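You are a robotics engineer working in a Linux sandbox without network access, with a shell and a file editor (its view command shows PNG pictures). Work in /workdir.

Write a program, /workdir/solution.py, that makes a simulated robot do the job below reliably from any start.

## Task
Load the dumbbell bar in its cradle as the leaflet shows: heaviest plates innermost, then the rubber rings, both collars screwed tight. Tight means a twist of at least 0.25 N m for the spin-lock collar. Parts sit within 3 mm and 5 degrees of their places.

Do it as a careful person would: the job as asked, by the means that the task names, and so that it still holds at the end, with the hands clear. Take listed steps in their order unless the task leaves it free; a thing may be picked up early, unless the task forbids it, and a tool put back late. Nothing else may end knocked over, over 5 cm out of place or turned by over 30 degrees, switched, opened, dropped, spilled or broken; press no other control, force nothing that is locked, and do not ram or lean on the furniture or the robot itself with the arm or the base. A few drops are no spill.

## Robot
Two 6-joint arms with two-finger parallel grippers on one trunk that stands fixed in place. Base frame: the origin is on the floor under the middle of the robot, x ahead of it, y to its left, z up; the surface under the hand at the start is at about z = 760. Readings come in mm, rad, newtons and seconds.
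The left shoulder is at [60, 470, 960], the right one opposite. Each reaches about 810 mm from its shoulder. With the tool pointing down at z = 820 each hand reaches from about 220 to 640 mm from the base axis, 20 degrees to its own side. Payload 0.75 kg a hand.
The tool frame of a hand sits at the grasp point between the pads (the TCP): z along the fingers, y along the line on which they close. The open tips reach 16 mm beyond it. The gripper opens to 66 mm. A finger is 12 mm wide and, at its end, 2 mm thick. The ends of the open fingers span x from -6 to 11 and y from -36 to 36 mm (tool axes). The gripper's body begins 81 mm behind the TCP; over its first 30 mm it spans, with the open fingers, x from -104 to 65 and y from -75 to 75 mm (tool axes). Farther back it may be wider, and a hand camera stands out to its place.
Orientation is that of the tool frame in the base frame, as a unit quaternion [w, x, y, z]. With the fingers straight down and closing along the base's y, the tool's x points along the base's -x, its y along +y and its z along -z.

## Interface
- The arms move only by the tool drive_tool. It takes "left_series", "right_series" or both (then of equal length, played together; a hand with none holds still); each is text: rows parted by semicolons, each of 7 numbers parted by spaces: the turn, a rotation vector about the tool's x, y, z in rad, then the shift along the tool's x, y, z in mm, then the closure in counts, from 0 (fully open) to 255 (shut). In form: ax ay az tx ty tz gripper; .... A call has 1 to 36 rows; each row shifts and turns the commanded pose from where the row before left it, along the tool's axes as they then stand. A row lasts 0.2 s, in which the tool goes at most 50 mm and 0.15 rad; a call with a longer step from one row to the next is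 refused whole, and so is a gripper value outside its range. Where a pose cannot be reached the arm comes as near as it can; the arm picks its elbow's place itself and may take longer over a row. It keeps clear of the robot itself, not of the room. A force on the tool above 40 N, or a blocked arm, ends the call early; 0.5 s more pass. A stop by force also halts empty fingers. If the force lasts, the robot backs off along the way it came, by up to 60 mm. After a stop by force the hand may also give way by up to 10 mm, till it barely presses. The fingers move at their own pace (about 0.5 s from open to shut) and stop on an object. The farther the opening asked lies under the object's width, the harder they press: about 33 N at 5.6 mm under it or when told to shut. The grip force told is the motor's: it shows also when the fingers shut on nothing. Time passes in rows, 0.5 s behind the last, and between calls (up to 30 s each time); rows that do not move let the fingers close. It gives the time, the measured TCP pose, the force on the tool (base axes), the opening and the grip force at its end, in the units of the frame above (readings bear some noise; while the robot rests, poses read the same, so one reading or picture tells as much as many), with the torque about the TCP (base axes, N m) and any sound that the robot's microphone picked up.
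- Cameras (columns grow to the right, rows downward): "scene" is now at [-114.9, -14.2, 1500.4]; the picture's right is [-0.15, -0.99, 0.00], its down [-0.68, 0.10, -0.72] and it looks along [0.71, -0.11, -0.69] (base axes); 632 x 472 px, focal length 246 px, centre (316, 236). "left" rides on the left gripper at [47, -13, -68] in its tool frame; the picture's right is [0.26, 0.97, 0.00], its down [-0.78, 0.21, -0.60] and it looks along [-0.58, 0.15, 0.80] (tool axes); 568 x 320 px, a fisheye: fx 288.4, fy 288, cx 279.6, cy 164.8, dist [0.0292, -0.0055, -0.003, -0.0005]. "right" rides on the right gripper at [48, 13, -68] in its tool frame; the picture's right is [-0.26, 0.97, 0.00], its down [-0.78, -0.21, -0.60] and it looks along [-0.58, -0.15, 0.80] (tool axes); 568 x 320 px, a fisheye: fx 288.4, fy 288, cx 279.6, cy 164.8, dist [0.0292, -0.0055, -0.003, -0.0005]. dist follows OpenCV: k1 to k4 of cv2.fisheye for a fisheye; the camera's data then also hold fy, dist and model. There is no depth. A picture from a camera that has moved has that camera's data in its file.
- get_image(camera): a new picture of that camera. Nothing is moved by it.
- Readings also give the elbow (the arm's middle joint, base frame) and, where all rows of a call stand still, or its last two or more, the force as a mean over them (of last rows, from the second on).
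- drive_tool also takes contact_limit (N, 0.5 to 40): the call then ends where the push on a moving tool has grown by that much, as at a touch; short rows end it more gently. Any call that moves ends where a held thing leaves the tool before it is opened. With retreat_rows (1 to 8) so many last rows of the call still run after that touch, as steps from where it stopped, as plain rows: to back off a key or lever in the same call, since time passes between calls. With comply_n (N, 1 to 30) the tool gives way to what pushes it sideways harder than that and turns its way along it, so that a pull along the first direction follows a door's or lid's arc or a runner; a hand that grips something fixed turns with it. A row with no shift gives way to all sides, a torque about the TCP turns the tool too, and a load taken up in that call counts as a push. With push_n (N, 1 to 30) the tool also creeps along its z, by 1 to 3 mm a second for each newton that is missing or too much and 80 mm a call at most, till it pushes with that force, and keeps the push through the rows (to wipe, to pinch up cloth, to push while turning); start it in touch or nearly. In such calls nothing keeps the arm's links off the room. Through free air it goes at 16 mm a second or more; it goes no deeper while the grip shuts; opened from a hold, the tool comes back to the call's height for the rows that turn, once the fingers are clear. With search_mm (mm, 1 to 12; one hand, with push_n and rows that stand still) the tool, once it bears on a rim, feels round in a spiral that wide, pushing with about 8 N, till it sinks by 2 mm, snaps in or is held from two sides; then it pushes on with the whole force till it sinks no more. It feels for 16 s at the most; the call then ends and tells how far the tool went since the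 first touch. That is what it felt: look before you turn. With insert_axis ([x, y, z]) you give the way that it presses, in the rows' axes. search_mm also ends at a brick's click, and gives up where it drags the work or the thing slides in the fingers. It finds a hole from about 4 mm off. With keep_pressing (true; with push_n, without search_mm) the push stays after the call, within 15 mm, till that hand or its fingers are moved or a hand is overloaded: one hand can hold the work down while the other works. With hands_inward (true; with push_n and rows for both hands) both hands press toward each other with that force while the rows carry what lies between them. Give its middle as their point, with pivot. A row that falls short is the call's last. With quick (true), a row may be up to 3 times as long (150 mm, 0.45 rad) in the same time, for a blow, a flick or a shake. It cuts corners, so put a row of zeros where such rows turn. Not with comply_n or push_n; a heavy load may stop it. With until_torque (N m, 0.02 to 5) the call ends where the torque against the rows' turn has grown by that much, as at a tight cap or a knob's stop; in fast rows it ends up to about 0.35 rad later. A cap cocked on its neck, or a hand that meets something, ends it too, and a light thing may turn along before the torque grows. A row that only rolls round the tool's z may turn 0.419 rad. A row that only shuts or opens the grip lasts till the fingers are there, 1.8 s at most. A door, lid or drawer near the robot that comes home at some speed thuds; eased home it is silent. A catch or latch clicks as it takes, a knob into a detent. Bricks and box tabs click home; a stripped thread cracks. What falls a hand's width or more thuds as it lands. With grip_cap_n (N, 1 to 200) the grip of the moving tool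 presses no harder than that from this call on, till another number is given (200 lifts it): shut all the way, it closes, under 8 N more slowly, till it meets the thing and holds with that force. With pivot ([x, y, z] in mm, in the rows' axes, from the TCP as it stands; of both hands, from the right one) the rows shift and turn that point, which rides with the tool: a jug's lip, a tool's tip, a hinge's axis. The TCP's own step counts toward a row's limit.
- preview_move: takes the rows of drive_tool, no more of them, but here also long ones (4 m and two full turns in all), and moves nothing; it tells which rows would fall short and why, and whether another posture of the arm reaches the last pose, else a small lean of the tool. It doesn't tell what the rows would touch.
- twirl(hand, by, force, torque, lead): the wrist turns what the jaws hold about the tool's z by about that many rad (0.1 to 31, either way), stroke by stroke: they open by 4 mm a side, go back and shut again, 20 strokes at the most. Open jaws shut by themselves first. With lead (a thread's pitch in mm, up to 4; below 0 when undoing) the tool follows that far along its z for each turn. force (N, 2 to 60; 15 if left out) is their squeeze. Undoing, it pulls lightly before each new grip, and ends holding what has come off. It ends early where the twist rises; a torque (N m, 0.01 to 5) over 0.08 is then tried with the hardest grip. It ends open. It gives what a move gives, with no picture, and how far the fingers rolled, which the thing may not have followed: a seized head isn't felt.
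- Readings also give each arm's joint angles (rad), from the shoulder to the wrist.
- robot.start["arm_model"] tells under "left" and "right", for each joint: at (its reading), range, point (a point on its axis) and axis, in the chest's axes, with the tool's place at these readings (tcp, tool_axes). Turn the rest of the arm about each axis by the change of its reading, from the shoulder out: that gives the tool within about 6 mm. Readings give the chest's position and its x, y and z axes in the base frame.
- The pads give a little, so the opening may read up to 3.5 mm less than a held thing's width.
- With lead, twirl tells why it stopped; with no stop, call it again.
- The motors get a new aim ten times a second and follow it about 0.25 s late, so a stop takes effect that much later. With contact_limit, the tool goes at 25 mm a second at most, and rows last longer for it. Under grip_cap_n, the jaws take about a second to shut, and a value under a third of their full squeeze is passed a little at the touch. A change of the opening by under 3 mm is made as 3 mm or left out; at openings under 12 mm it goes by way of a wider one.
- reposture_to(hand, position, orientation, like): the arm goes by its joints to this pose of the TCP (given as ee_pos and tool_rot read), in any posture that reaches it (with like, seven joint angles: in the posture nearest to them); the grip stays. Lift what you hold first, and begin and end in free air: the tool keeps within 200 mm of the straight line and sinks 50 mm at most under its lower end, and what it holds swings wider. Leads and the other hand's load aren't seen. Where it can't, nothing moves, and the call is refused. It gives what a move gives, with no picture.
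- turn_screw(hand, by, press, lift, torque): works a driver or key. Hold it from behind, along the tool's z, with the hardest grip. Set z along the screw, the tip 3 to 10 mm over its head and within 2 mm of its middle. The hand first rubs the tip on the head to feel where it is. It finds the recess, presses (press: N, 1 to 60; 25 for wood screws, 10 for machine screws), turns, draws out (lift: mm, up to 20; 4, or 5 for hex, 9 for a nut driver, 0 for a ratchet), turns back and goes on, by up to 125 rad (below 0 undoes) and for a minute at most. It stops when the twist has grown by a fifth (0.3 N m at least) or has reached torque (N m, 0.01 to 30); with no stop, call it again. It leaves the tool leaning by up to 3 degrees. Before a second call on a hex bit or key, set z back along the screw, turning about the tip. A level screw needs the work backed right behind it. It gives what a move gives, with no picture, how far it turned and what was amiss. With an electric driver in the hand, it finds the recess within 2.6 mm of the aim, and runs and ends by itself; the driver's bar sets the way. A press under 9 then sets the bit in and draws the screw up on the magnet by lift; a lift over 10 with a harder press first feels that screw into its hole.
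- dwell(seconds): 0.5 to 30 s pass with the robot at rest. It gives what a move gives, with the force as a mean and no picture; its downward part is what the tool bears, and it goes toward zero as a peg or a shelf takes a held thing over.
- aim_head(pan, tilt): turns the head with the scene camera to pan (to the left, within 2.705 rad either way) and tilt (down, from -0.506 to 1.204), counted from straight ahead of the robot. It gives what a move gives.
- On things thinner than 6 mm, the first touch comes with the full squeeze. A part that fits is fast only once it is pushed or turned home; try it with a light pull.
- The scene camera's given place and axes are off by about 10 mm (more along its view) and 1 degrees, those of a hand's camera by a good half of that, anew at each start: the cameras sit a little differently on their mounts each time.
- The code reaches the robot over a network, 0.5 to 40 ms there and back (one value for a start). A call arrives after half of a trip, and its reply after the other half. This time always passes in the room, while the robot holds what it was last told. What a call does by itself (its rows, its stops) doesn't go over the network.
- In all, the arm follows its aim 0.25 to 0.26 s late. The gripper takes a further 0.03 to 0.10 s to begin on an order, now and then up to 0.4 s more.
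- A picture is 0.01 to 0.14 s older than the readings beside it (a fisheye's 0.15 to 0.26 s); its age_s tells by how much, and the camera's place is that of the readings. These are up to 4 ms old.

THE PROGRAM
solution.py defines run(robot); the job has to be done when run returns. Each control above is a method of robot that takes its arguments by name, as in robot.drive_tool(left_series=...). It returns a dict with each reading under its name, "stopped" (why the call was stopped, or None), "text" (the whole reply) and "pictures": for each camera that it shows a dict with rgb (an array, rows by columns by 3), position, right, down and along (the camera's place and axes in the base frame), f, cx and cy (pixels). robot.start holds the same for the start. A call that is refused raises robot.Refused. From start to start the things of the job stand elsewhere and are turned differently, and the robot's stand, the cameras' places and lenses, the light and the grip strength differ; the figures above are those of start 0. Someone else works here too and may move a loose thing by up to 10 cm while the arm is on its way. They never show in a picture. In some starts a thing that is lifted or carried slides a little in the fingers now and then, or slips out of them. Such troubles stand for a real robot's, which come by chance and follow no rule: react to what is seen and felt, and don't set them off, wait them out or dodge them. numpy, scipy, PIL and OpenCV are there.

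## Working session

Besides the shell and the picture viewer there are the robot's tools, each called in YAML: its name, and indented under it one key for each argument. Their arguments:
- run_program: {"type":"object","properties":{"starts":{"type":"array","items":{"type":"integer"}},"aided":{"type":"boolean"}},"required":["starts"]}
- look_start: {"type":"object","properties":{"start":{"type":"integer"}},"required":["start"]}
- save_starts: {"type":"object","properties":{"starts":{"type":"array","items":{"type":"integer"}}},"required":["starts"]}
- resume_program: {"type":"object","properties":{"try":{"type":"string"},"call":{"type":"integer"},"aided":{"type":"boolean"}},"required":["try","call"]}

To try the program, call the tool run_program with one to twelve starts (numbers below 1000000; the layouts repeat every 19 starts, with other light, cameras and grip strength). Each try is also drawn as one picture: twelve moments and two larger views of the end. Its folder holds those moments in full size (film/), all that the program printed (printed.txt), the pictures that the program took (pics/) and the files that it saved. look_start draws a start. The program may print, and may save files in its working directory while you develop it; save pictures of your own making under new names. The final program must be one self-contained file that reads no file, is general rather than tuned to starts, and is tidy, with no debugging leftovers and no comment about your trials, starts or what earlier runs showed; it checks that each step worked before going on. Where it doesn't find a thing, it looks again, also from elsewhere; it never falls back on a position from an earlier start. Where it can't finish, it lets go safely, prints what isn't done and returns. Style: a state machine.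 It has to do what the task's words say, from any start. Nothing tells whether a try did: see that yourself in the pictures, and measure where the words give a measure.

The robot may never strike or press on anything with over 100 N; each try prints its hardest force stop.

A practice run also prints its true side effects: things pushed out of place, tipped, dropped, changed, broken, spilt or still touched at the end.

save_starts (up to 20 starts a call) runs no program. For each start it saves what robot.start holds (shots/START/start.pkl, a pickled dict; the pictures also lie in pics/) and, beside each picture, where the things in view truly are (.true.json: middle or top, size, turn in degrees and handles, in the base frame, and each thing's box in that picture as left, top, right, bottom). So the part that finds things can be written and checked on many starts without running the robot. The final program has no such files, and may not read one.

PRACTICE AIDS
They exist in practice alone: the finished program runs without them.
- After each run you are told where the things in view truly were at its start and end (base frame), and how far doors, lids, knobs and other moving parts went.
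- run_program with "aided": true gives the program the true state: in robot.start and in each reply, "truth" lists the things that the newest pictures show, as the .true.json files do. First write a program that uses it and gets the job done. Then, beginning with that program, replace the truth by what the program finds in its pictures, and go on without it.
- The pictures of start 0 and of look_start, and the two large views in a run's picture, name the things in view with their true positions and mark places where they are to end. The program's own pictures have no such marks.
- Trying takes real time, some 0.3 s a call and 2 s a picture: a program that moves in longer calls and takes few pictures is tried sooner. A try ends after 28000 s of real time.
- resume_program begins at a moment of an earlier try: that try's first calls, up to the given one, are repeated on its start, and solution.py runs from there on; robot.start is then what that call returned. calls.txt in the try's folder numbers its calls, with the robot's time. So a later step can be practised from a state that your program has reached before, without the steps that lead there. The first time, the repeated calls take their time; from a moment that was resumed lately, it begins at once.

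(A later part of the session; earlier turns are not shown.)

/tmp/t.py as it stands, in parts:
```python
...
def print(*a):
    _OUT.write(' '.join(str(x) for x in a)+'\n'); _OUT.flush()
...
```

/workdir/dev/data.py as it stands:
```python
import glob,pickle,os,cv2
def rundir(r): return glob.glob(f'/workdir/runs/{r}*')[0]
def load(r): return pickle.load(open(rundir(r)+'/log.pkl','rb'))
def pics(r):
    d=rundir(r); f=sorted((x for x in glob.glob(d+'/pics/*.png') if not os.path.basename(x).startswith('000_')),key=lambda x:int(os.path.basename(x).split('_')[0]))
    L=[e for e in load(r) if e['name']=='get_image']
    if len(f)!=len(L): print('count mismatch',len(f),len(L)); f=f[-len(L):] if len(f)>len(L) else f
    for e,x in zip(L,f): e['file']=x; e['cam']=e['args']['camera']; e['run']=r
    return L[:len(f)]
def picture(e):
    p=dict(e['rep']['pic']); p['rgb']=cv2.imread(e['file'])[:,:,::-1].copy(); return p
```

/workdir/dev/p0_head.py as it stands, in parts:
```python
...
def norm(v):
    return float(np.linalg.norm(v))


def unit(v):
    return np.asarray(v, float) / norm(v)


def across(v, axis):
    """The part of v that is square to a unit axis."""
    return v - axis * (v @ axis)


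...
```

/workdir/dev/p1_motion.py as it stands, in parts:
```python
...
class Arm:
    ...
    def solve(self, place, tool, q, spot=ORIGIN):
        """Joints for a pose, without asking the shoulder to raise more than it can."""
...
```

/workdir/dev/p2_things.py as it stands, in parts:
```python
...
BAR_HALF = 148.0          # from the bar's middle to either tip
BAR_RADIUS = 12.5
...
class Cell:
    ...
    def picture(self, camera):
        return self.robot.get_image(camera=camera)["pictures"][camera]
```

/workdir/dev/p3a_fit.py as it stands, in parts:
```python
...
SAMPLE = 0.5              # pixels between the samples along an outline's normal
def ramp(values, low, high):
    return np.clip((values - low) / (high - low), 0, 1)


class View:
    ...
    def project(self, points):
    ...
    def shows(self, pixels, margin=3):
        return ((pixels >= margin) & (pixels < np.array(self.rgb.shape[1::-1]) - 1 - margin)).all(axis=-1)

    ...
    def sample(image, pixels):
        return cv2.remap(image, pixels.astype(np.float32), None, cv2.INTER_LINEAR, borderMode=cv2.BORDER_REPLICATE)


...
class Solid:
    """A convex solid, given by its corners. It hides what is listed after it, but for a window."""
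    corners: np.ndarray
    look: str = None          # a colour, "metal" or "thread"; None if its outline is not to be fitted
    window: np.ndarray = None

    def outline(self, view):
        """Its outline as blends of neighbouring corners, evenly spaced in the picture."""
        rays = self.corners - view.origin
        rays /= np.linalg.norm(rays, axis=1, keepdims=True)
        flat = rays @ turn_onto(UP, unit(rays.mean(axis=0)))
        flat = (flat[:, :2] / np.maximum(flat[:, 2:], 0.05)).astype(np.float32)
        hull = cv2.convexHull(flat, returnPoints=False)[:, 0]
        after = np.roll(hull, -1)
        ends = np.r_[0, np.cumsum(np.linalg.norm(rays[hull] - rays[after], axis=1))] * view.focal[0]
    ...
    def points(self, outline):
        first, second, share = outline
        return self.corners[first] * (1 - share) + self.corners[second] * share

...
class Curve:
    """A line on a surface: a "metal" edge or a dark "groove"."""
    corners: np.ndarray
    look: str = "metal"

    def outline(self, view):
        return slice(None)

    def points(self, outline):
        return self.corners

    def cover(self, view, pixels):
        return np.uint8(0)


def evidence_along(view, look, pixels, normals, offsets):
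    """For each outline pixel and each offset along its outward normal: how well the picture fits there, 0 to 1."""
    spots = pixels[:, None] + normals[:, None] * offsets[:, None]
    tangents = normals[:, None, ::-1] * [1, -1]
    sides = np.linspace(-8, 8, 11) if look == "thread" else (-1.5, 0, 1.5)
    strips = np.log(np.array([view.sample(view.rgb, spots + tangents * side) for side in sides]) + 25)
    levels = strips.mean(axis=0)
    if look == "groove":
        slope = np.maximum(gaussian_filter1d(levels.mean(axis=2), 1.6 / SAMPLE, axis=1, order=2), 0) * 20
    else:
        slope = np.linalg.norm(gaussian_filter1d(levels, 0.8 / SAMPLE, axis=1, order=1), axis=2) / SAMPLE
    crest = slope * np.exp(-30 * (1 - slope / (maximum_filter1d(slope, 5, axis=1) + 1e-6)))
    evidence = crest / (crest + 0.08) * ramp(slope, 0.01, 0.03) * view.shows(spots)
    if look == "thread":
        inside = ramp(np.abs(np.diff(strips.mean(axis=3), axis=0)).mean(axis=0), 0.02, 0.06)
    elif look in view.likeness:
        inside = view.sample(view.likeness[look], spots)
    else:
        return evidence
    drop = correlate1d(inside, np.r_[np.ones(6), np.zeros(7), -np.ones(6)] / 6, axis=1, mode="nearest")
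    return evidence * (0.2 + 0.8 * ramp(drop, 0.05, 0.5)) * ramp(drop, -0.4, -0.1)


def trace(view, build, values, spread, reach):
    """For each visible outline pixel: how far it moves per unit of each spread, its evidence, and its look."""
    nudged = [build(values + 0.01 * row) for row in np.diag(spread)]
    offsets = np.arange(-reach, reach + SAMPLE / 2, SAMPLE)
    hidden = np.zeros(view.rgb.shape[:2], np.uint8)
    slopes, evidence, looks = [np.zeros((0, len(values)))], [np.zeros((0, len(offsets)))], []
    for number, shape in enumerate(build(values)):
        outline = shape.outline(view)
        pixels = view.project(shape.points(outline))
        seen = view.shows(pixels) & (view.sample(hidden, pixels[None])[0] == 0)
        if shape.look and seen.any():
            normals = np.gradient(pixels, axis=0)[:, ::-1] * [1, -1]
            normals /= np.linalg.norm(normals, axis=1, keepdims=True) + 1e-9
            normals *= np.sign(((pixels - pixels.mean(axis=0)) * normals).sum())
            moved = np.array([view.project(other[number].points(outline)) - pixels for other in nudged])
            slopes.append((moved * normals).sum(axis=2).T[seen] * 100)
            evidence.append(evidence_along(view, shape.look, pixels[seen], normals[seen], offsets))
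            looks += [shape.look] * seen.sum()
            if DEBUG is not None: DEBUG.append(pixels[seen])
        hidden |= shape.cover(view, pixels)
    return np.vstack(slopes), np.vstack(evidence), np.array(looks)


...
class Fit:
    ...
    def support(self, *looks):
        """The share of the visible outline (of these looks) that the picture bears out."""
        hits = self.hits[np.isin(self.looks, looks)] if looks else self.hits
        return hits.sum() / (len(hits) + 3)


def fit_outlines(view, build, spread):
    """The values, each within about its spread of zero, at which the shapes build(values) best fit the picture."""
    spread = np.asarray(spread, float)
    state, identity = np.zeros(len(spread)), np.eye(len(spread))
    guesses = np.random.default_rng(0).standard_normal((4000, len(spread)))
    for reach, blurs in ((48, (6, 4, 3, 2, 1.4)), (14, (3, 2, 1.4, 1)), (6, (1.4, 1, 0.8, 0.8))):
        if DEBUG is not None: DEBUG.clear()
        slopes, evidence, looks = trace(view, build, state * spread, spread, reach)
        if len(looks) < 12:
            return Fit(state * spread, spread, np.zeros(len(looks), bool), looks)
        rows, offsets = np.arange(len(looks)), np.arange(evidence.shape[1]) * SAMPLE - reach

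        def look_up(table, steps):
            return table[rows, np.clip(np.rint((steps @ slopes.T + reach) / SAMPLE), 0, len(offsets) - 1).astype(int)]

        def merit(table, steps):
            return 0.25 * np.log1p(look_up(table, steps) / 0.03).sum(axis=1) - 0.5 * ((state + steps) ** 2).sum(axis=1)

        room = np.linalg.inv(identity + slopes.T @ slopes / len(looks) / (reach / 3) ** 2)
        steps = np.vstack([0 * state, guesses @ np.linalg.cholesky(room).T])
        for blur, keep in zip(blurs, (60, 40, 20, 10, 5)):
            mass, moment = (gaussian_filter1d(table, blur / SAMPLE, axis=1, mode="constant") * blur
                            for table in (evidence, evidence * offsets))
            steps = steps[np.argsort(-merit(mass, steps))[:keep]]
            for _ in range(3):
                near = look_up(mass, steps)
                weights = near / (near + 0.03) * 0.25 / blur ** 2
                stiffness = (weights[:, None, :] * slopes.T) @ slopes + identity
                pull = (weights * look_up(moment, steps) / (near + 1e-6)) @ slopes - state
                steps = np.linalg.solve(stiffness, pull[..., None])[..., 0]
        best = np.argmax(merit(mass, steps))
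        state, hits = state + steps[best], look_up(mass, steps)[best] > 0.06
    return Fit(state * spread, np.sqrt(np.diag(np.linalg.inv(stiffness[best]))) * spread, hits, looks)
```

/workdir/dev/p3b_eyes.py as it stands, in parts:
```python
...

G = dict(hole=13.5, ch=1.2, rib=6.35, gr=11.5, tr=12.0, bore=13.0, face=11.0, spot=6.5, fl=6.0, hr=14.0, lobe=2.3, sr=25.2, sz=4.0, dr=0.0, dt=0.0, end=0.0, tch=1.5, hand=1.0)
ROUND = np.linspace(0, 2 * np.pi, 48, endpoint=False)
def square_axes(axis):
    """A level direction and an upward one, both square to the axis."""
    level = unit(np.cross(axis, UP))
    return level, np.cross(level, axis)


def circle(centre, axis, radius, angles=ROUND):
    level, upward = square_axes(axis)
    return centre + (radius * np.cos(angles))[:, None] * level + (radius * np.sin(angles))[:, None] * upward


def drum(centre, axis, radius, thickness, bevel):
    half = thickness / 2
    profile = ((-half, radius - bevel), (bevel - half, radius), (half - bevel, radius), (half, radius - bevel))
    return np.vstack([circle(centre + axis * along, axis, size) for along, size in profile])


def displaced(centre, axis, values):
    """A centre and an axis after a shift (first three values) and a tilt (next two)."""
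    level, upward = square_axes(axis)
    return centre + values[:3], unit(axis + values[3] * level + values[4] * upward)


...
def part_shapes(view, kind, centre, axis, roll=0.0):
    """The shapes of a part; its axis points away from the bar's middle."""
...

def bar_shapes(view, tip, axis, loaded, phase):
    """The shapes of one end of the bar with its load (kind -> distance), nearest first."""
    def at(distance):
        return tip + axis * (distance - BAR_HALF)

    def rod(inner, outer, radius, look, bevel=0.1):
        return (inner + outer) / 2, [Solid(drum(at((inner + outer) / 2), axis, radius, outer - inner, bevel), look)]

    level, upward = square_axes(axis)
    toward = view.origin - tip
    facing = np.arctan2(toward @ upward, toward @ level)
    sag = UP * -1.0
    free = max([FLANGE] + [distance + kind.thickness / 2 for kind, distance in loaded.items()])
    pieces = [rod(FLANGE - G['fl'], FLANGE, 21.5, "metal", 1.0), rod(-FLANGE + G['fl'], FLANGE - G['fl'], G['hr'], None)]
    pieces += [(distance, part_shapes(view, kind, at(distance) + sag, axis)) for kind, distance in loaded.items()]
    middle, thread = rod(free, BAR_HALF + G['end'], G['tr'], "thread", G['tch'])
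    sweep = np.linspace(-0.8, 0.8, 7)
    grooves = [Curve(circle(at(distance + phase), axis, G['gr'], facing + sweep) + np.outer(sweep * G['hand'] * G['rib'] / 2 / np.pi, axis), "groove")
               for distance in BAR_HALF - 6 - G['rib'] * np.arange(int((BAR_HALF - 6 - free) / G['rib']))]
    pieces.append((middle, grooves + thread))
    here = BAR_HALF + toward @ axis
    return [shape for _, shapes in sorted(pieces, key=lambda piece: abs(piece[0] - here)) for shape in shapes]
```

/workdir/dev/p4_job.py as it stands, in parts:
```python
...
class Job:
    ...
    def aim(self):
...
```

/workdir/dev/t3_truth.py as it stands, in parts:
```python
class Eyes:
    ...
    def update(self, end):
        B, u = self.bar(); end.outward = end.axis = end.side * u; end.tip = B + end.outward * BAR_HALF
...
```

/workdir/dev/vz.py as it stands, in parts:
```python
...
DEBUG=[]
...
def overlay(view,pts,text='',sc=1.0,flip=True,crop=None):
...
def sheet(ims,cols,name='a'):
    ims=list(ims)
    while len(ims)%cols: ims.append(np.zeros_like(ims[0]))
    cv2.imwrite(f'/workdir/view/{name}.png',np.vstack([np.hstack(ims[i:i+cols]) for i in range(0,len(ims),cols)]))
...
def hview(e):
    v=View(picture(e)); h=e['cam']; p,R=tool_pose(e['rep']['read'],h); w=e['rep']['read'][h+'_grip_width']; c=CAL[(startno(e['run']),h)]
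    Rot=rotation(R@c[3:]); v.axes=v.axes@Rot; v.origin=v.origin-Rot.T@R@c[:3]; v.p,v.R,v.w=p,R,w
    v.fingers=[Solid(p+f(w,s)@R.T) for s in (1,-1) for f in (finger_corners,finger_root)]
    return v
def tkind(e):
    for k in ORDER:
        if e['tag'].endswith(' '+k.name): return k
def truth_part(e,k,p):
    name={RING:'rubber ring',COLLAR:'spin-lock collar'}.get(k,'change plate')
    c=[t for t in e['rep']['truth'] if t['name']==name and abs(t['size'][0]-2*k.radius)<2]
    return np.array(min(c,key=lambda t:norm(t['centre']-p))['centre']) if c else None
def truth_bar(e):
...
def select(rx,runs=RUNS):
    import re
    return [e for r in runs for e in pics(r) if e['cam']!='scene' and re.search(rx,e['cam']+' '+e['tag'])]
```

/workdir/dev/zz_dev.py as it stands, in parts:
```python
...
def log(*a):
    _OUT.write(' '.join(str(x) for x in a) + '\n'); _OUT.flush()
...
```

View /workdir/view/a.png

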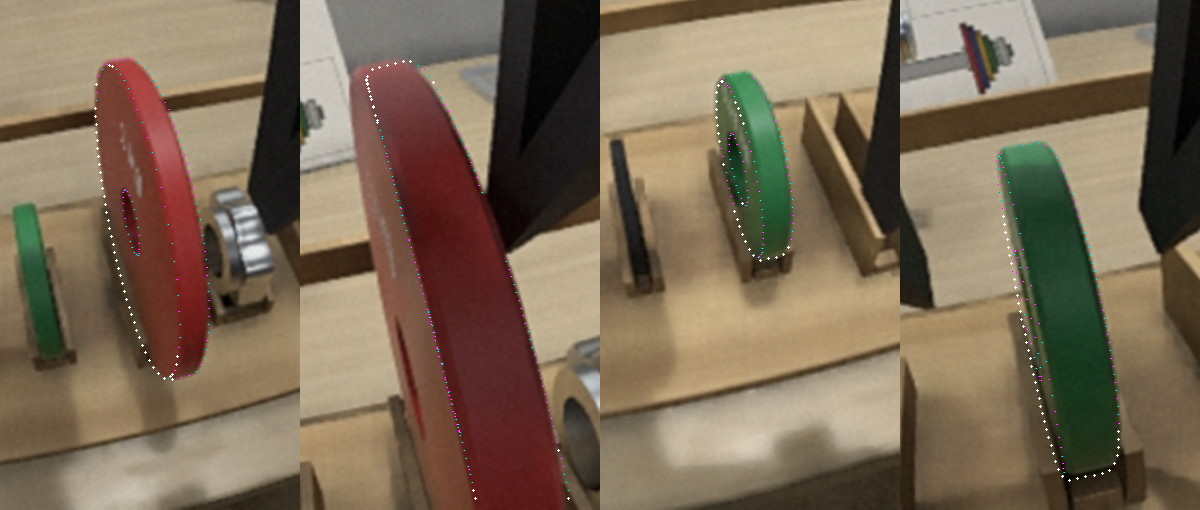

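```bash
cd /workdir/dev; cat > x4.py <<'E'
from vz import *
import sys
def held_fit(v,k,spot,side,sp=3):
    p,R=v.p,v.R
    def pose(x): return p+R@(spot+x[:3]), R@unit([x[3],side,x[4]])
    near=[Solid(p+f(v.w,-side)@R.T) for f in (finger_corners,finger_root)]
    def b(x):
        sh=part_shapes(v,k,*pose(x)); return near[:1]+sh if 0 else sh
    f=fit_outlines(v,b,[sp,.5,sp,.012,.012]); return f,*pose(f.values)
def bar_fit(v,tip,u,loaded,front,extra=(),sp=5):
    G0=dict(G)
    def b(x):
        for i,(n,s) in enumerate(extra): G[n]=G0[n]+x[6+i]
        t,a=displaced(tip,u,x); return front+bar_shapes(v,t,a,loaded,x[5])
    f=fit_outlines(v,b,[sp,sp,sp,.04,.04,3]+[s for n,s in extra]); G.update(G0)
    return f,*displaced(tip,u,f.values)
if __name__=='__main__':
  ims=[]
  for e in select(' aim.*(plate|ring)',['014_start2','014_start11','014_start0']):
    v=hview(e); k=tkind(e); side=1 if e['cam']=='left' else -1; c=truth_part(e,k,v.p); tip,u,loaded=truth_bar(e); loaded.pop(k,None)
    f,C,N=held_fit(v,k,np.array(k.spot,float),side); P=np.vstack(DEBUG)
    g,T,A=bar_fit(v,tip,u,loaded,v.fingers+[Solid(drum(C,N,k.radius,k.thickness,1))]); Q=np.vstack(DEBUG)
    l,w=square_axes(A); l0,w0=square_axes(u)
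    err=np.array([(C-T)@l-(c-tip)@l0,(C-T)@A-(c-tip)@u,(C-T)@w-(c-tip)@w0]); err[0]*=side
    print(e['run'][9:],e['cam'][0],f"{k.look:6s} err",err,'held',v.R.T@(C-v.p),f.values[3:]*57,f'{f.support():.2f}','bar',g.values*[1,1,1,57,57,1],' '.join(f'{g.support(l):.2f}' for l in('thread','groove','metal','red')))
    if e['run']=='014_start2' and e['tag'].startswith('aimed'):
        P=np.vstack([P,Q]); hits=np.r_[f.hits,g.hits]; im=overlay(v,[P[hits]],e['tag'],sc=1.3,flip=False)
        for p in P[~hits]: cv2.circle(im,tuple(((p+.5)*1.3-.5).round().astype(int)),0,(255,255,255),-1)
        im=im[::-1,::-1]; ims.append(im[60:,280:] if side>0 else im[60:,:458])
  sheet(ims[:6]+ims[-3:],3)
E
python3 x4.py | awk 'NR%3!=2'
```

```text
2 l red    err [1.4 0.4 0.5] held [16.8 -0.2 36.9] [-0.1  0. ] 0.71 bar [-2.2 -2.4  0.6  0.2  2.   2.2] 0.75 0.85 0.75 0.00
2 l red    err [ 0.9 -5.2  3.1] held [16.9  0.  36.9] [0.  0.1] 0.74 bar [-1.4  2.6 -1.3 -0.7 -3.5  2. ] 0.49 0.77 0.51 0.00
2 r red    err [ 0.8  0.4 -1.4] held [11.  -0.1 41.9] [ 0.2 -0.2] 0.68 bar [ 4.7 -3.3  0.   2.6  1.2  2.4] 0.69 0.68 0.58 0.00
2 r red    err [ 2.3  0.1 -3.2] held [11.  -0.2 41.4] [ 0.2 -0.3] 0.72 bar [ 2.5 -2.8  2.2  3.8  3.3  3. ] 0.62 0.78 0.68 0.00
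2 l blue   err [ 3.8 -0.7 -1.2] held [15.7 -0.  34. ] [ 0. -0.] 0.74 bar [-4.1 -1.6  2.2  0.6  1.6  2.5] 0.67 0.50 0.00 0.88
2 l blue   err [0.3 0.3 0.2] held [15.6  0.1 33.6] [ 0.1 -0.1] 0.75 bar [-1.2 -2.4  1.3  1.1  0.8  1.4] 0.67 0.47 0.67 0.72
2 r blue   err [ 2.3  0.2 -1.9] held [ 9.8 -0.1 38.1] [ 0.3 -0.3] 0.72 bar [ 4.3 -3.  -0.1  3.2  1.5  2. ] 0.70 0.64 0.69 0.83
2 r blue   err [ 0.1 -0.2 -0.6] held [10.  -0.1 38.2] [ 0.4 -0.4] 0.72 bar [ 5.  -3.2 -0.4  2.8  1.3  1.5] 0.71 0.64 0.79 0.83
2 l yellow err [ 1.9 -0.4 -1. ] held [ 7.9  0.3 32.5] [-0.  -0.3] 0.68 bar [-2.8 -2.3  1.5  0.7  1.7  1.9] 0.50 0.35 0.50 0.00
2 l yellow err [ 1.2  2.5 -0.5] held [ 8.3  0.1 32.5] [-0.  -0.3] 0.68 bar [-1.8 -5.3  1.5 -0.7  2.3  4.1] 0.62 0.48 0.21 0.00
2 r yellow err [ 3.6 -1.1 -2.8] held [ 7.  -0.6 35.9] [ 0.4 -0.6] 0.61 bar [ 2.5 -3.9  0.7  3.3  1.7  2.2] 0.74 0.50 0.17 0.00
2 r yellow err [-0.4 -0.1 -0.3] held [ 6.9 -0.3 35.5] [ 0.4 -0.5] 0.60 bar [ 5.2 -3.4 -1.1  2.1  0.9  1.1] 0.72 0.65 0.76 0.00
2 l green  err [ 3.5  0.9 -1.4] held [ 4.6  0.  33.5] [0.1 0. ] 0.66 bar [-3.9 -3.2  1.6 -0.2  2.1  3.2] 0.57 0.50 0.23 0.00
2 l green  err [-0.   0.4  0.5] held [ 4.4  0.1 33. ] [ 0.1 -0.2] 0.65 bar [-0.6 -3.1  0.7  1.2  1.   1.3] 0.36 0.58 0.82 0.00
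2 r green  err [-0.4 -0.3  0.1] held [-3.4 -0.4 36.1] [ 0.4 -0.6] 0.65 bar [ 6.2 -3.8 -1.4  2.2  0.9  1.1] 0.45 0.63 0.83 0.00
2 r green  err [-0.4 -0.3 -0.9] held [-3.5 -0.4 36. ] [ 0.4 -0.6] 0.66 bar [ 5.6 -3.6 -0.7  1.5  1.   1.2] 0.41 0.75 0.89 0.50
2 l black  err [-2.5  4.3  7.5] held [ 2.7  0.3 30.4] [-0.2 -0.2] 0.63 bar [ 2.1 -7.6 -3.5 -1.6 -2.8 -2.3] 0.44 0.61 0.45 0.00
2 l black  err [ 1.  -1.3  0.3] held [ 2.8  0.3 30.8] [ 0.2 -0.1] 0.65 bar [-2.1 -1.2  0.9 -0.5 -0.9  2.2] 0.31 0.69 0.52 0.00
2 r black  err [-1.2 -0.6  1.3] held [-3.7 -0.5 33.9] [ 0.3 -1.8] 0.60 bar [ 5.7 -3.8 -1.4  1.9  0.6  0.8] 0.39 0.52 0.86 0.00
2 r black  err [-0.9  0.1  0.7] held [-3.9 -0.5 34.4] [ 0.5 -1.6] 0.62 bar [ 5.2 -3.4 -1.2  1.5  0.8  1.4] 0.45 0.71 0.89 0.44
11 l red    err [-2.1  0.  31.7] held [21.8  0.3 40.2] [0.6 1. ] 0.09 bar [ 1.3 -3.9  2.7 -1.9  0.4  2.6] 0.88 0.80 0.82 0.00
11 l red    err [-2.2 -1.5 33.9] held [20.  -0.3 42.4] [0.7 0.2] 0.14 bar [ 2.8 -3.6  0.6 -1.  -0.2  0.9] 0.91 0.85 0.62 0.00
11 r red    err [-3.7 -0.3  3. ] held [18.2 -0.4 37.1] [ 0.1 -0.4] 0.59 bar [ 3.4  7.1  2.9 -1.1 -1.4  0. ] 0.62 0.88 0.65 0.00
11 r red    err [-2.1 -4.5  0.9] held [17.8 -0.3 37.1] [ 0.1 -0.4] 0.65 bar [ 2.2  1.7  5.  -1.1 -0.2 -4.2] 0.54 0.85 0.70 0.00
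11 l blue   err [-1.8  1.8  2.2] held [16.1  0.3 34. ] [ 0.1 -0.1] 0.63 bar [ 3.4 -6.  -0.7 -1.9 -0.2  3.2] 0.40 0.59 0.56 0.93
11 l blue   err [ 0.2 -0.3 -0.4] held [16.3  0.2 34. ] [ 0.  -0.1] 0.63 bar [ 0.7 -3.8  1.9 -1.1  0.3  1.6] 0.68 0.49 0.40 0.82
0 l red    err [ 4.4 -1.2 -1.5] held [14.2  0.3 39.4] [-0.  -0.1] 0.66 bar [-3.9 -1.4  0.8 -0.2  4.2  3.3] 0.79 0.87 0.80 0.00
0 l red    err [-1.2 -4.2  2.7] held [14.2  0.1 39.2] [-0.1 -0.2] 0.62 bar [ 1.9  1.9 -0.9  2.4  1.3 -3.8] 0.61 0.76 0.71 0.00
0 r red    err [-0.3 -0.  -1.2] held [10.4 -0.  38.7] [ 0.2 -0.1] 0.71 bar [ 1.7  1.7  2.8 -0.7  2.7  2.2] 0.65 0.70 0.54 0.00
0 r red    err [ 2.   0.2 -3.8] held [11.2 -0.2 38.7] [ 0.4 -0.1] 0.64 bar [-0.1  2.8  5.6  1.4  3.9  3. ] 0.62 0.62 0.68 0.00
0 l blue   err [ 3.   0.3 -0.7] held [12.9  0.  33.6] [-0.1 -0.2] 0.56 bar [-1.9 -2.2 -0.1  1.4  3.   2.5] 0.88 0.66 0.43 0.86
0 l blue   err [-2.4 -4.4  3.8] held [12.4  0.3 33.7] [-0.1 -0.1] 0.58 bar [ 3.7  2.4 -2.   5.1 -0.3  2.3] 0.70 0.67 0.00 0.39
0 r blue   err [ 2.4 -0.3 -1.2] held [10.9 -0.3 34.6] [ 0.1 -0.2] 0.65 bar [0.7 1.8 2.9 1.3 2.6 2.3] 0.70 0.39 0.67 0.76
0 r blue   err [ 1.7  0.7 -2.1] held [11.1 -0.  34.6] [ 0.3 -0.2] 0.65 bar [1.6 2.7 4.2 0.9 3.  2.1] 0.68 0.59 0.43 0.76
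```

View /workdir/view/a.png

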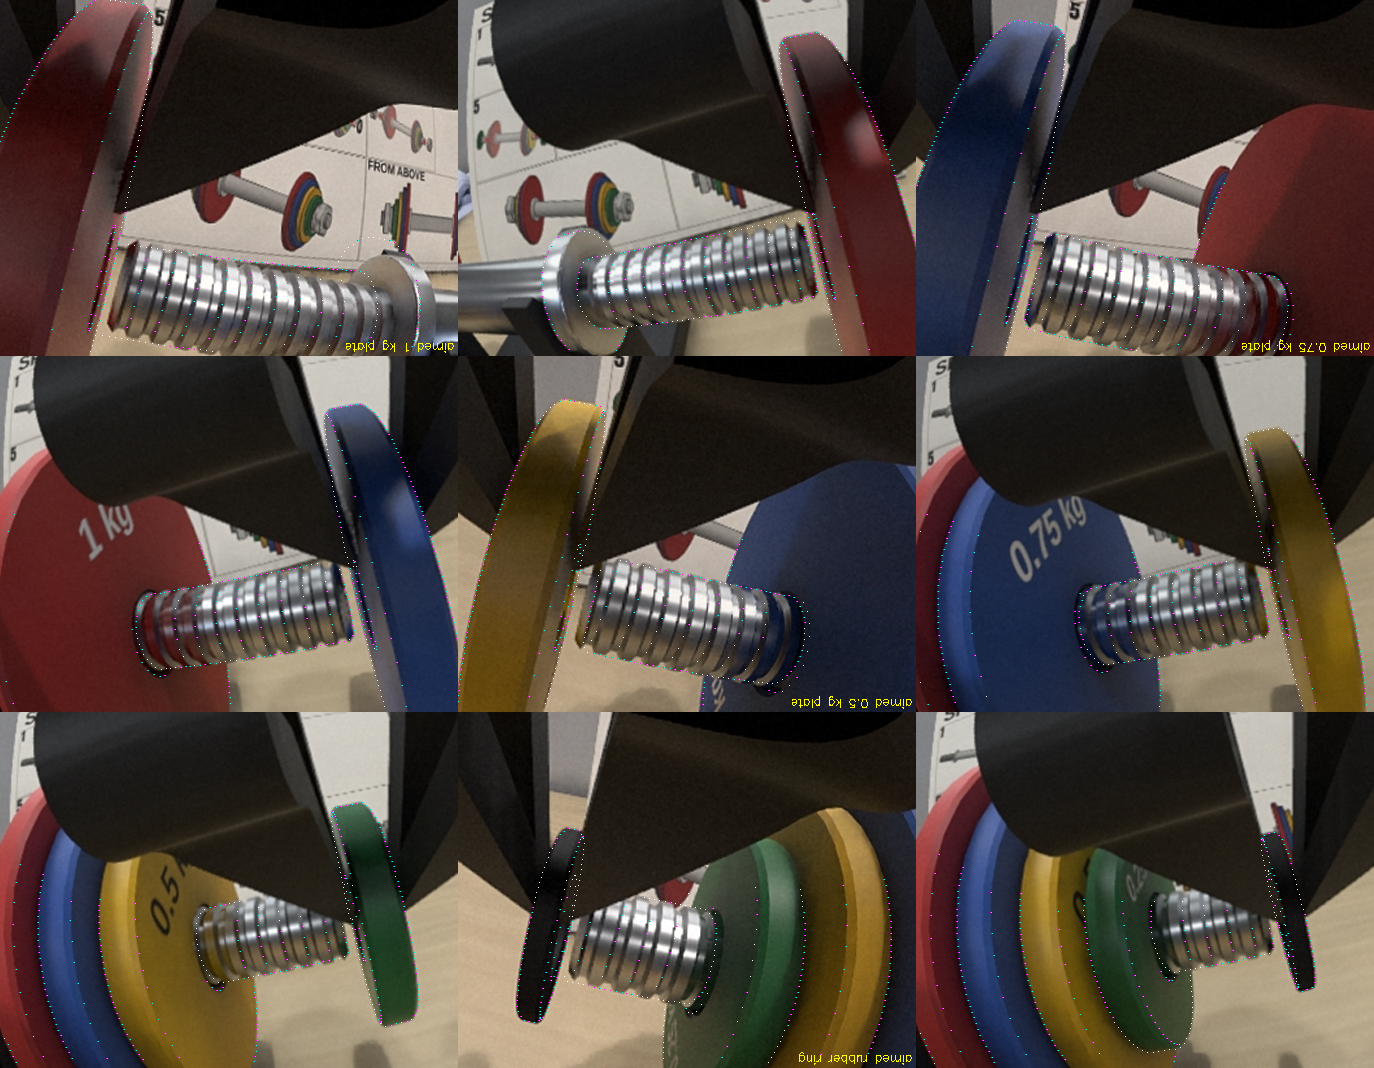

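```bash
cd /workdir/dev; python3 - <<'E'
s=open('p3a_fit.py').read()
a=s.index('def fit_outlines'); 
s=s[:a]+'''def fit_outlines(view, build, spread):
    """The values, each within about its spread of zero, at which the shapes build(values) best fit the picture.

    A swarm of guesses is scattered, ranked and pulled onto the nearest edges, at ever finer blurs.
    """
    spread = np.asarray(spread, float)
    state, identity, dice = np.zeros(len(spread)), np.eye(len(spread)), np.random.default_rng(0)
    for reach, blurs in ((48, (7, 5, 3.5, 2.5, 1.7, 1.2)), (16, (2.5, 1.7, 1.2, 1.0, 0.8)), (6, (1.0, 0.8))):
        if DEBUG is not None: DEBUG.clear()
        slopes, evidence, looks = trace(view, build, state * spread, spread, reach)
        if len(looks) < 12:
            return Fit(state * spread, spread, np.zeros(len(looks), bool), looks)
        rows, offsets = np.arange(len(looks)), np.arange(evidence.shape[1]) * SAMPLE - reach

        def look_up(table, steps):
            columns = np.rint((steps @ slopes.T + reach) / SAMPLE).astype(np.int32)
            return table[rows, np.clip(columns, 0, len(offsets) - 1)]

        def merit(mass, steps):
            return 0.25 * look_up(np.log1p(mass / 0.03), steps).sum(axis=1) - 0.5 * ((state + steps) ** 2).sum(axis=1)

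        steps = np.zeros((1, len(spread)))
        for blur in blurs:
            mass, moment = (gaussian_filter1d(table, blur / SAMPLE, axis=1, mode="constant") * blur
                            for table in (evidence, evidence * offsets))
            room = np.linalg.inv(identity + slopes.T @ slopes / len(looks) / (2.2 * blur) ** 2)
            scatter = dice.standard_normal((2000, len(spread))) @ np.linalg.cholesky(room).T
            guesses = steps[dice.integers(len(steps), size=len(scatter))] + scatter
            steps = np.vstack([steps[:20], guesses[np.argsort(-merit(mass, guesses))[:100]]])
            for _ in range(4):
                near = look_up(mass, steps)
                weights = near / (near + 0.03) * 0.25 / blur ** 2
                stiffness = (weights[:, None, :] * slopes.T) @ slopes + identity
                pull = (weights * look_up(moment, steps) / (near + 1e-6)) @ slopes - state
                steps = np.linalg.solve(stiffness, pull[..., None])[..., 0]
            order = np.argsort(-merit(mass, steps))[:60]
            steps, stiffness = steps[order], stiffness[order]
        global SCORE; SCORE = merit(mass, steps)[0]
        state, hits = state + steps[0], look_up(mass, steps)[0] > 0.04
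    return Fit(state * spread, np.sqrt(np.diag(np.linalg.inv(stiffness[0]))) * spread, hits, looks)
'''
open('p3a_fit.py','w').write(s)
E
cat > x5.py <<'E'
from x4 import *
import time,vz
extra=[('rib',.1),('gr',.5),('tr',.4),('fl',2),('end',.7)]
t0=time.time();n=0
for e in select(' aim.*(plate|ring)',['014_start2','014_start11','014_start0'])[::2]:
    v=hview(e); k=tkind(e); side=1 if e['cam']=='left' else -1; c=truth_part(e,k,v.p); tip,u,loaded=truth_bar(e); loaded.pop(k,None)
    f,C,N=held_fit(v,k,np.array(k.spot,float),side)
    if f.support()<.3: continue
    # prior from truth relative to held part
    g,T,A=bar_fit(v,C-(c-tip),u,loaded,v.fingers+[Solid(drum(C,N,k.radius,k.thickness,1))],extra,sp=.5); n+=1
    print(e['run'][9:],e['cam'][0],f"{k.look:6s}",g.values[:6]*[1,1,1,57,57,1],np.round(g.values[6:],2).tolist(),' '.join(f'{g.support(l):.2f}' for l in('thread','groove','metal','red')))
print((time.time()-t0)/n)
E
python3 x5.py
```

```text
2 l red    [-0.9  0.  -1.1  0.7  2.3  2. ] [-0.01, -0.2, -0.3, 0.1, -0.12] 0.79 0.80 0.80 0.00
2 l red    [-0.4 -0.  -0.5  1.   1.2  0.9] [-0.06, 0.36, 0.09, 1.96, -0.23] 0.82 0.67 0.91 0.00
2 r red    [ 0.6 -0.   0.8  2.   1.   1.6] [-0.12, 0.28, 0.13, 0.36, -0.11] 0.70 0.86 0.62 0.00
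2 l blue   [-1.   0.1 -1.   1.4  1.5  1.9] [0.04, 0.09, -0.31, 0.0, 0.15] 0.65 0.45 0.62 0.88
2 l blue   [-0.3 -0.4 -0.1  1.   1.4  1.5] [-0.11, -0.32, 0.13, 0.0, 0.2] 0.79 0.53 0.62 0.78
2 r blue   [0.2 0.4 1.  2.9 1.3 1.5] [-0.06, 0.17, 0.29, 0.0, -0.13] 0.81 0.65 0.67 0.82
2 l yellow [-1.  -0.3 -0.9  0.8  2.   2.2] [-0.15, -0.39, 0.28, 0.0, 0.28] 0.54 0.56 0.56 0.00
2 l yellow [-0.2 -0.2 -0.1  1.4  1.4 -2.3] [0.03, 0.37, 0.16, 0.0, -0.15] 0.60 0.44 0.71 0.00
2 r yellow [ 0.8 -0.  -0.6  2.4  0.3  3.3] [0.01, 0.14, 0.13, 0.0, -0.71] 0.72 0.62 0.80 0.00
2 l green  [-0.7  0.  -1.3  1.7  1.4  0.9] [-0.01, -0.18, 0.24, 0.0, -0.78] 0.56 0.53 0.62 0.00
2 l green  [-0.2 -0.  -0.4  1.6  1.1  0.9] [-0.05, 0.14, 0.08, 0.0, -0.44] 0.43 0.59 0.81 0.00
2 r green  [ 1.1 -0.5 -0.5  2.6  0.5  0.9] [-0.02, 0.09, 0.01, 0.0, -0.62] 0.53 0.58 0.89 0.00
2 l black  [ 0.2  1.  -2.   1.8  1.8  1.3] [-0.02, -0.24, 0.15, 0.0, -0.73] 0.52 0.52 0.80 0.00
2 l black  [-0.   1.1 -0.7  0.2 -0.3 -0.2] [-0.08, 0.12, 0.08, 0.0, 0.0] 0.43 0.72 0.74 0.00
2 r black  [ 1.1 -1.  -0.7  2.4  0.5 -2.9] [0.0, 0.22, 0.09, 0.0, -0.4] 0.51 0.84 0.93 0.00
11 r red    [ 0.   0.5  0.4 -0.1 -0.9  0.8] [-0.09, 0.37, -0.01, 1.45, -0.55] 0.77 0.79 0.86 0.00
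11 l blue   [ 0.9 -0.  -0.  -1.5  0.6  1.8] [-0.17, -0.42, 0.2, 0.0, 0.21] 0.63 0.67 0.62 0.93
11 l blue   [ 0.2  0.1  0.1 -1.1  0.5  1.7] [-0.04, 0.18, 0.2, 0.0, -0.14] 0.77 0.55 0.55 0.89
0 l red    [-0.8  0.1 -0.9  1.7  3.7  1.4] [-0.03, 0.28, 0.03, 2.4, -0.37] 0.78 0.77 0.85 0.00
0 r red    [ 0.3 -0.2  0.1 -0.   2.9  2.3] [-0.06, 0.15, -0.62, 0.61, 0.28] 0.67 0.81 0.69 0.00
0 r red    [ 0.5 -0.2  0.6  0.8  2.8  1.6] [-0.0, 0.56, 0.37, 2.88, -0.51] 0.76 0.79 0.83 0.00
0 l blue   [-1.1 -0.  -0.8  2.3  3.6  1.4] [-0.05, 0.07, 0.15, 0.0, -0.07] 0.71 0.63 0.62 0.75
0 r blue   [-0.4  0.3  0.2  1.5  4.1  2.6] [-0.15, -0.11, 0.65, 0.0, 0.19] 0.76 0.76 0.50 0.71
0 r blue   [-0.5  0.6  0.5  0.6  2.4  4.2] [0.01, 0.19, 0.47, 0.0, -0.16] 0.79 0.63 0.50 0.85
0.531336635351181
```

```bash
cd /workdir/dev; cat > x6.py <<'E'
from x4 import *
ims=[]
G.update(fl=8,tr=12.1,end=-0.3)
E=select(' aimed.*(plate|ring)',['014_start2','014_start11','014_start0'])
for e in [E[i] for i in (0,1,2,3,7,11,13,14)]:
    v=hview(e); k=tkind(e); side=1 if e['cam']=='left' else -1; c=truth_part(e,k,v.p); tip,u,loaded=truth_bar(e); loaded.pop(k,None)
    f,C,N=held_fit(v,k,np.array(k.spot,float),side)
    g,T,A=bar_fit(v,C-(c-tip),u,loaded,v.fingers+[Solid(drum(C,N,k.radius,k.thickness,1))],sp=.5)
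    l,w=square_axes(A); to=v.origin-T; e1=unit(across(to,A)); e2=np.cross(A,e1)
    s=np.arange(-85,5,1/7.); ph=np.linspace(-1.5,1.5,130)
    P=T+s[None,:,None]*A+12.5*(np.cos(ph)[:,None,None]*e1+np.sin(ph)[:,None,None]*e2)
    im=v.sample(v.rgb,v.project(P))[:,:,::-1].astype(np.uint8).copy()
    for m in np.arange(0,80,6.35): im[60:70,int((85-m)*7)]=(0,0,255)
    cv2.putText(im,f"{e['run'][9:]} {e['cam']} {k.look} cam s={to@A:.0f}",(3,12),0,.4,(0,255,255),1); ims.append(im)
sheet(ims,2)
E
python3 x6.py
```

```text
(no output)
```

View /workdir/view/a.png

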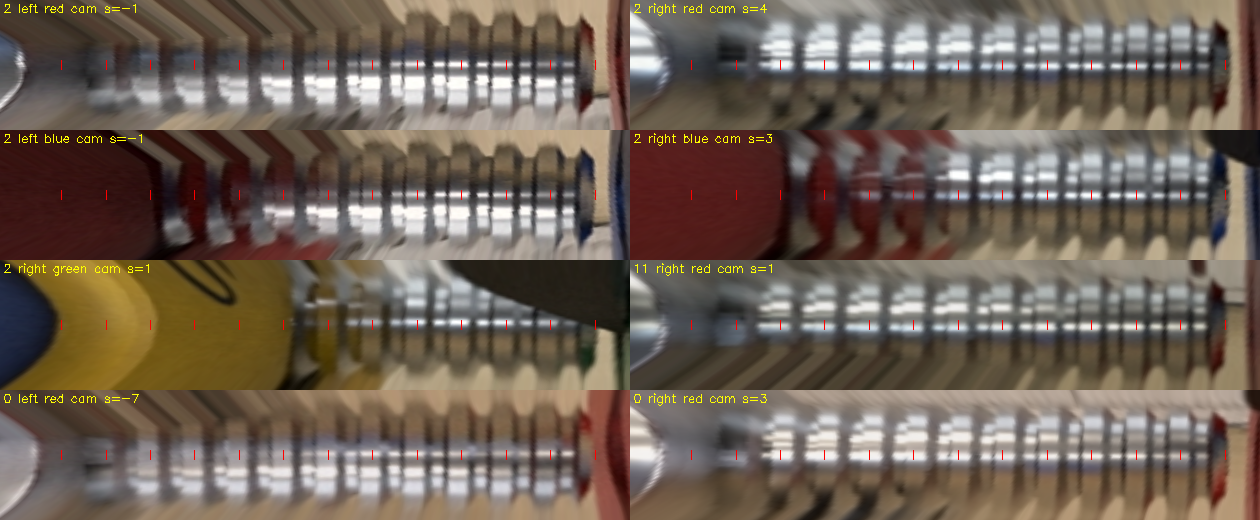

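```bash
cd /workdir/dev; python3 - <<'E'
s=open('p3a_fit.py').read()
s=s.replace('''    if look == "groove":
        slope = np.maximum(gaussian_filter1d(levels.mean(axis=2), 1.6 / SAMPLE, axis=1, order=2), 0) * 20
    else:
        slope = np.linalg.norm(gaussian_filter1d(levels, 0.8 / SAMPLE, axis=1, order=1), axis=2) / SAMPLE
''','''    slope = gaussian_filter1d(levels, 0.8 / SAMPLE, axis=1, order=1) / SAMPLE
    slope = np.linalg.norm(np.minimum(slope, 0) if look == "rib" else slope, axis=2)
''').replace('''            normals *= np.sign(((pixels - pixels.mean(axis=0)) * normals).sum())
''','').replace('a "metal" edge or a dark "groove"','any "metal" edge, or the edge of a "rib" that is brighter on the inside')
open('p3a_fit.py','w').write(s)
s=open('p3b_eyes.py').read()
a=s.index("    sweep = np.linspace(-0.8"); b=s.index("    pieces.append((middle")
s=s[:a]+'''    sweep = np.linspace(-1.0, 1.0, 7)
    grooves = [Curve(circle(at(BAR_HALF - G['r0'] - G['rib'] * number + side * G['rw']), axis, BAR_RADIUS, facing + G['hand'] * side * sweep), "rib")
               for number in range(int((BAR_HALF - 6 - free) / 6.3)) for side in (1, -1)]
'''+s[b:]
s=s.replace("G = dict(","G = dict(r0=7.1, rw=1.5, ").replace("tr=12.0","tr=12.1").replace("fl=6.0","fl=8.0").replace("rib=6.35","rib=6.3")
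s=s.replace("rod(free, BAR_HALF + G['end'], G['tr'], ","rod(free, BAR_HALF + G['end'], G['tr'] + girth, ").replace("loaded, phase):","loaded, girth):")
open('p3b_eyes.py','w').write(s)
E
sed -i 's/.04,.04,3\]/.04,.04,.3]/; s/groove/rib/' x4.py
cat > x5.py <<'E'
from x4 import *
import time,vz
extra=[('rib',.06),('r0',.7),('rw',.2),('fl',1),('end',.7)]
t0=time.time();n=0
for e in select(' aim.*(plate|ring)',['014_start2','014_start11','014_start0'])[::3]:
    v=hview(e); k=tkind(e); side=1 if e['cam']=='left' else -1; c=truth_part(e,k,v.p); tip,u,loaded=truth_bar(e); loaded.pop(k,None)
    f,C,N=held_fit(v,k,np.array(k.spot,float),side)
    if f.support()<.3: continue
    out=[]
    for hand in (1,-1):
        G['hand']=hand
        g,T,A=bar_fit(v,C-(c-tip),u,loaded,v.fingers+[Solid(drum(C,N,k.radius,k.thickness,1))],extra,sp=.5); n+=1
        out.append((g.support('rib'),hand,g))
    _,hand,g=max(out,key=lambda o:o[0])
    print(e['run'][9:],e['cam'][0],f"{k.look:6s}",hand,g.values[:6]*[1,1,1,57,57,1],np.round(g.values[6:],2).tolist(),' '.join(f'{g.support(l):.2f}' for l in('thread','rib','metal','red')),f'{min(o[0] for o in out):.2f}')
E
python3 x5.py
```

```text
2 l red    -1 [-0.9  0.3 -1.3  1.1  2.  -0.3] [0.02, -0.63, 0.08, -0.01, -0.37] 0.77 0.81 0.80 0.00 0.78
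2 r red    -1 [ 0.4 -0.1  0.3  3.7  1.5 -0.1] [-0.01, -0.08, 0.66, 0.11, -0.49] 0.74 0.80 0.84 0.00 0.78
2 l blue   -1 [-1.   0.3 -1.1  1.5  1.3 -0.4] [0.02, -0.67, -0.05, 0.0, -0.02] 0.65 0.67 0.57 0.88 0.65
2 r blue   -1 [-0.3 -0.2  0.2  2.6  0.3  0. ] [0.08, 0.36, 0.66, 0.0, -0.51] 0.79 0.73 0.64 0.67 0.57
2 l yellow -1 [-1.   0.1 -0.8  1.1  1.7  0.1] [-0.01, -0.88, -0.04, 0.0, -0.01] 0.61 0.53 0.56 0.00 0.50
2 r yellow -1 [ 0.1 -0.3  0.   3.3  1.2  0.1] [-0.01, -1.4, -0.09, 0.0, 0.07] 0.83 0.55 0.50 0.00 0.49
2 l green  -1 [-0.7  0.  -1.3  1.7  1.3  0.1] [0.0, 0.02, -0.1, 0.0, -0.73] 0.55 0.70 0.62 0.00 0.67
2 r green  1 [ 0.8 -1.  -0.4  2.3  0.3 -0. ] [-0.02, -2.0, -0.54, 0.0, -0.76] 0.55 0.70 0.86 0.00 0.68
2 l black  -1 [ 0.1  1.1 -2.1  1.8  1.6  0. ] [-0.01, -0.07, -0.09, 0.0, -0.81] 0.53 0.66 0.75 0.00 0.37
2 r black  -1 [ 1.7 -1.2 -1.4  2.3  0.5 -0. ] [-0.01, 0.07, -0.1, 0.0, -0.71] 0.59 0.63 0.78 0.00 0.41
11 r red    1 [-0.1 -0.7 -0.6  0.6 -0.3  0. ] [-0.04, -2.15, -0.54, 0.59, -0.59] 0.77 0.85 0.88 0.00 0.72
11 l blue   -1 [ 1.   0.3  0.1 -1.2  0.5  0.1] [-0.02, -0.89, -0.07, 0.0, -0.07] 0.63 0.60 0.62 0.93 0.55
0 l red    1 [-1.3  0.3 -1.5  1.6  4.2 -0.4] [0.06, 0.7, 0.13, -0.91, 0.74] 0.80 0.91 0.76 0.00 0.91
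0 r red    -1 [-0.2 -0.7 -0.8  0.4  2.3 -0. ] [-0.01, -1.12, -0.05, -0.65, -0.3] 0.73 0.70 0.79 0.00 0.67
0 l blue   -1 [-1.2  0.5 -1.3  2.5  3.3 -0.5] [0.02, -0.57, -0.04, 0.0, -0.33] 0.83 0.83 0.70 0.87 0.80
0 r blue   1 [-0.6  0.8  0.   2.1  4.3  0.5] [-0.09, 0.22, 0.17, 0.0, 0.3] 0.76 0.60 0.50 0.73 0.54
```

```bash
cd /workdir/dev; python3 - <<'E'
s=open('p3a_fit.py').read()
a=s.index('def evidence_along'); b=s.index('def trace')
s=s[:a]+'''def evidence_along(view, look, pixels, normals, offsets, half):
    """For each outline pixel and each offset along its outward normal: how well the picture fits there, 0 to 1."""
    spots = pixels[:, None] + normals[:, None] * offsets[:, None]
    tangents = normals[:, None, ::-1] * [1, -1]

    def strips(places):
        sides = np.linspace(-8, 8, 11) if look == "thread" else (-1.5, 0, 1.5)
        return np.log(np.array([view.sample(view.rgb, places + tangents * side) for side in sides]) + 25)

    def gradient(places):
        return gaussian_filter1d(strips(places).mean(axis=0), 0.8 / SAMPLE, axis=1, order=1) / SAMPLE

    if look == "rib":
        rise, fall = (np.maximum(side * gradient(spots - side * (normals * half)[:, None]), 0) for side in (1, -1))
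        slope = np.sqrt((rise * fall).sum(axis=2))
    else:
        slope = np.linalg.norm(gradient(spots), axis=2)
    crest = slope * np.exp(-30 * (1 - slope / (maximum_filter1d(slope, 5, axis=1) + 1e-6)))
    evidence = crest / (crest + G['sat']) * ramp(slope, 0.01, 0.03) * view.shows(spots)
    if look == "thread":
        inside = ramp(np.abs(np.diff(strips(spots).mean(axis=3), axis=0)).mean(axis=0), 0.02, 0.06)
    elif look in view.likeness:
        inside = view.sample(view.likeness[look], spots)
    else:
        return evidence * (slope / (maximum_filter1d(slope, 17, axis=1) + 1e-6)) ** G['rel']
    drop = correlate1d(inside, np.r_[np.ones(6), np.zeros(7), -np.ones(6)] / 6, axis=1, mode="nearest")
    return evidence * (0.2 + 0.8 * ramp(drop, 0.05, 0.5)) * ramp(drop, -0.4, -0.1)


'''+s[b:]
s=s.replace("evidence.append(evidence_along(view, shape.look, pixels[seen], normals[seen], offsets))",
"half = np.linalg.norm(view.project(shape.points(outline) + shape.half) - pixels, axis=1, keepdims=True)\n            evidence.append(evidence_along(view, shape.look, pixels[seen], normals[seen], offsets, half[seen]))")
s=s.replace('''    look: str = "metal"
''','''    look: str = "metal"
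    half: np.ndarray = 0.0
''').replace('''    window: np.ndarray = None
''','''    window: np.ndarray = None
    half = 0.0
''').replace('or the edge of a "rib" that is brighter on the inside','or the middle of a bright "rib" that reaches `half` to either side')
open('p3a_fit.py','w').write(s)
s=open('p3b_eyes.py').read()
a=s.index("    sweep = np.linspace(-1.0"); b=s.index("    pieces.append((middle")
s=s[:a]+'''    sweep = np.linspace(-1.0, 1.0, 11)
    grooves = [Curve(circle(at(BAR_HALF - G['r0'] - G['rib'] * number), axis, BAR_RADIUS, facing + sweep), "rib", axis * G['rw'])
               for number in range(int((BAR_HALF - 6 - free) / 6.3))]
'''+s[b:]
s=s.replace("G = dict(r0=7.1, rw=1.5, ","G = dict(sat=0.08, rel=1.0, r0=6.8, rw=1.45, ").replace("end=0.0","end=-0.3")
open('p3b_eyes.py','w').write(s)
E
cat > x5.py <<'E'
from x4 import *
import time,vz
extra=[('rib',.06),('r0',.7),('end',.7)]
for e in select(' aim.*(plate|ring)',['014_start2','014_start11','014_start0'])[::3]:
    v=hview(e); k=tkind(e); side=1 if e['cam']=='left' else -1; c=truth_part(e,k,v.p); tip,u,loaded=truth_bar(e); loaded.pop(k,None)
    f,C,N=held_fit(v,k,np.array(k.spot,float),side)
    if f.support()<.3: continue
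    g,T,A=bar_fit(v,C-(c-tip),u,loaded,v.fingers+[Solid(drum(C,N,k.radius,k.thickness,1))],extra,sp=.5)
    print(e['run'][9:],e['cam'][0],f"{k.look:6s}",g.values[:6]*[1,1,1,57,57,1],np.round(g.values[6:],2).tolist(),' '.join(f'{g.support(l):.2f}' for l in('thread','rib','metal','red')))
E
python3 x5.py
```

```text
2 l red    [-0.8  0.4 -1.2  1.1  2.  -0.3] [0.02, -0.4, -0.12] 0.77 0.79 0.80 0.00
2 r red    [ 0.4 -0.5  0.1  3.1  1.1 -0.1] [0.03, -0.28, -0.43] 0.72 0.79 0.81 0.00
2 l blue   [-1.1  0.3 -1.   1.5  1.5 -0.3] [0.02, -0.44, 0.25] 0.70 0.68 0.62 0.88
2 r blue   [-0.   0.   0.3  2.8  0.7  0.1] [-0.01, -0.34, -0.13] 0.84 0.52 0.67 0.83
2 l yellow [-1.1 -0.  -0.8  1.2  1.8  0.2] [0.01, -0.64, -0.61] 0.60 0.50 0.56 0.00
2 r yellow [ 0.7 -0.6 -0.3  2.9  1.1  0.2] [-0.01, -0.56, -0.0] 0.74 0.53 0.39 0.00
2 l green  [-0.9 -0.1 -1.1  1.6  1.5  0.1] [0.0, 0.02, -0.49] 0.54 0.67 0.62 0.00
2 r green  [ 1.  -0.9 -0.4  2.5  0.5  0. ] [0.0, 0.18, -0.38] 0.56 0.69 0.79 0.00
2 l black  [ 0.   1.2 -1.8  1.8  2.   0. ] [0.0, 0.2, -0.39] 0.53 0.57 0.83 0.00
2 r black  [ 1.7 -1.3 -1.5  2.3  0.6 -0. ] [0.0, 0.34, -0.48] 0.60 0.60 0.78 0.00
11 r red    [-0.  -0.5 -0.2  0.6 -0.3 -0. ] [0.04, -0.47, 0.08] 0.80 0.81 0.88 0.00
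11 l blue   [ 0.8  0.4  0.3 -1.2  0.3  0. ] [-0.03, -0.59, 0.16] 0.63 0.56 0.62 0.93
0 l red    [-1.   1.2 -1.7  2.   4.2 -0.4] [0.04, -1.06, 0.23] 0.81 0.90 0.75 0.00
0 r red    [-0.2 -0.7 -0.8  0.7  2.4 -0. ] [0.02, -0.89, -0.07] 0.72 0.85 0.80 0.00
0 l blue   [-1.2  0.5 -1.3  2.5  3.3 -0.5] [0.03, -0.29, -0.09] 0.78 0.79 0.67 0.87
0 r blue   [-0.9 -0.4 -0.9  0.8  2.1  0.1] [-0.01, -0.9, 0.08] 0.80 0.54 0.56 0.67
```

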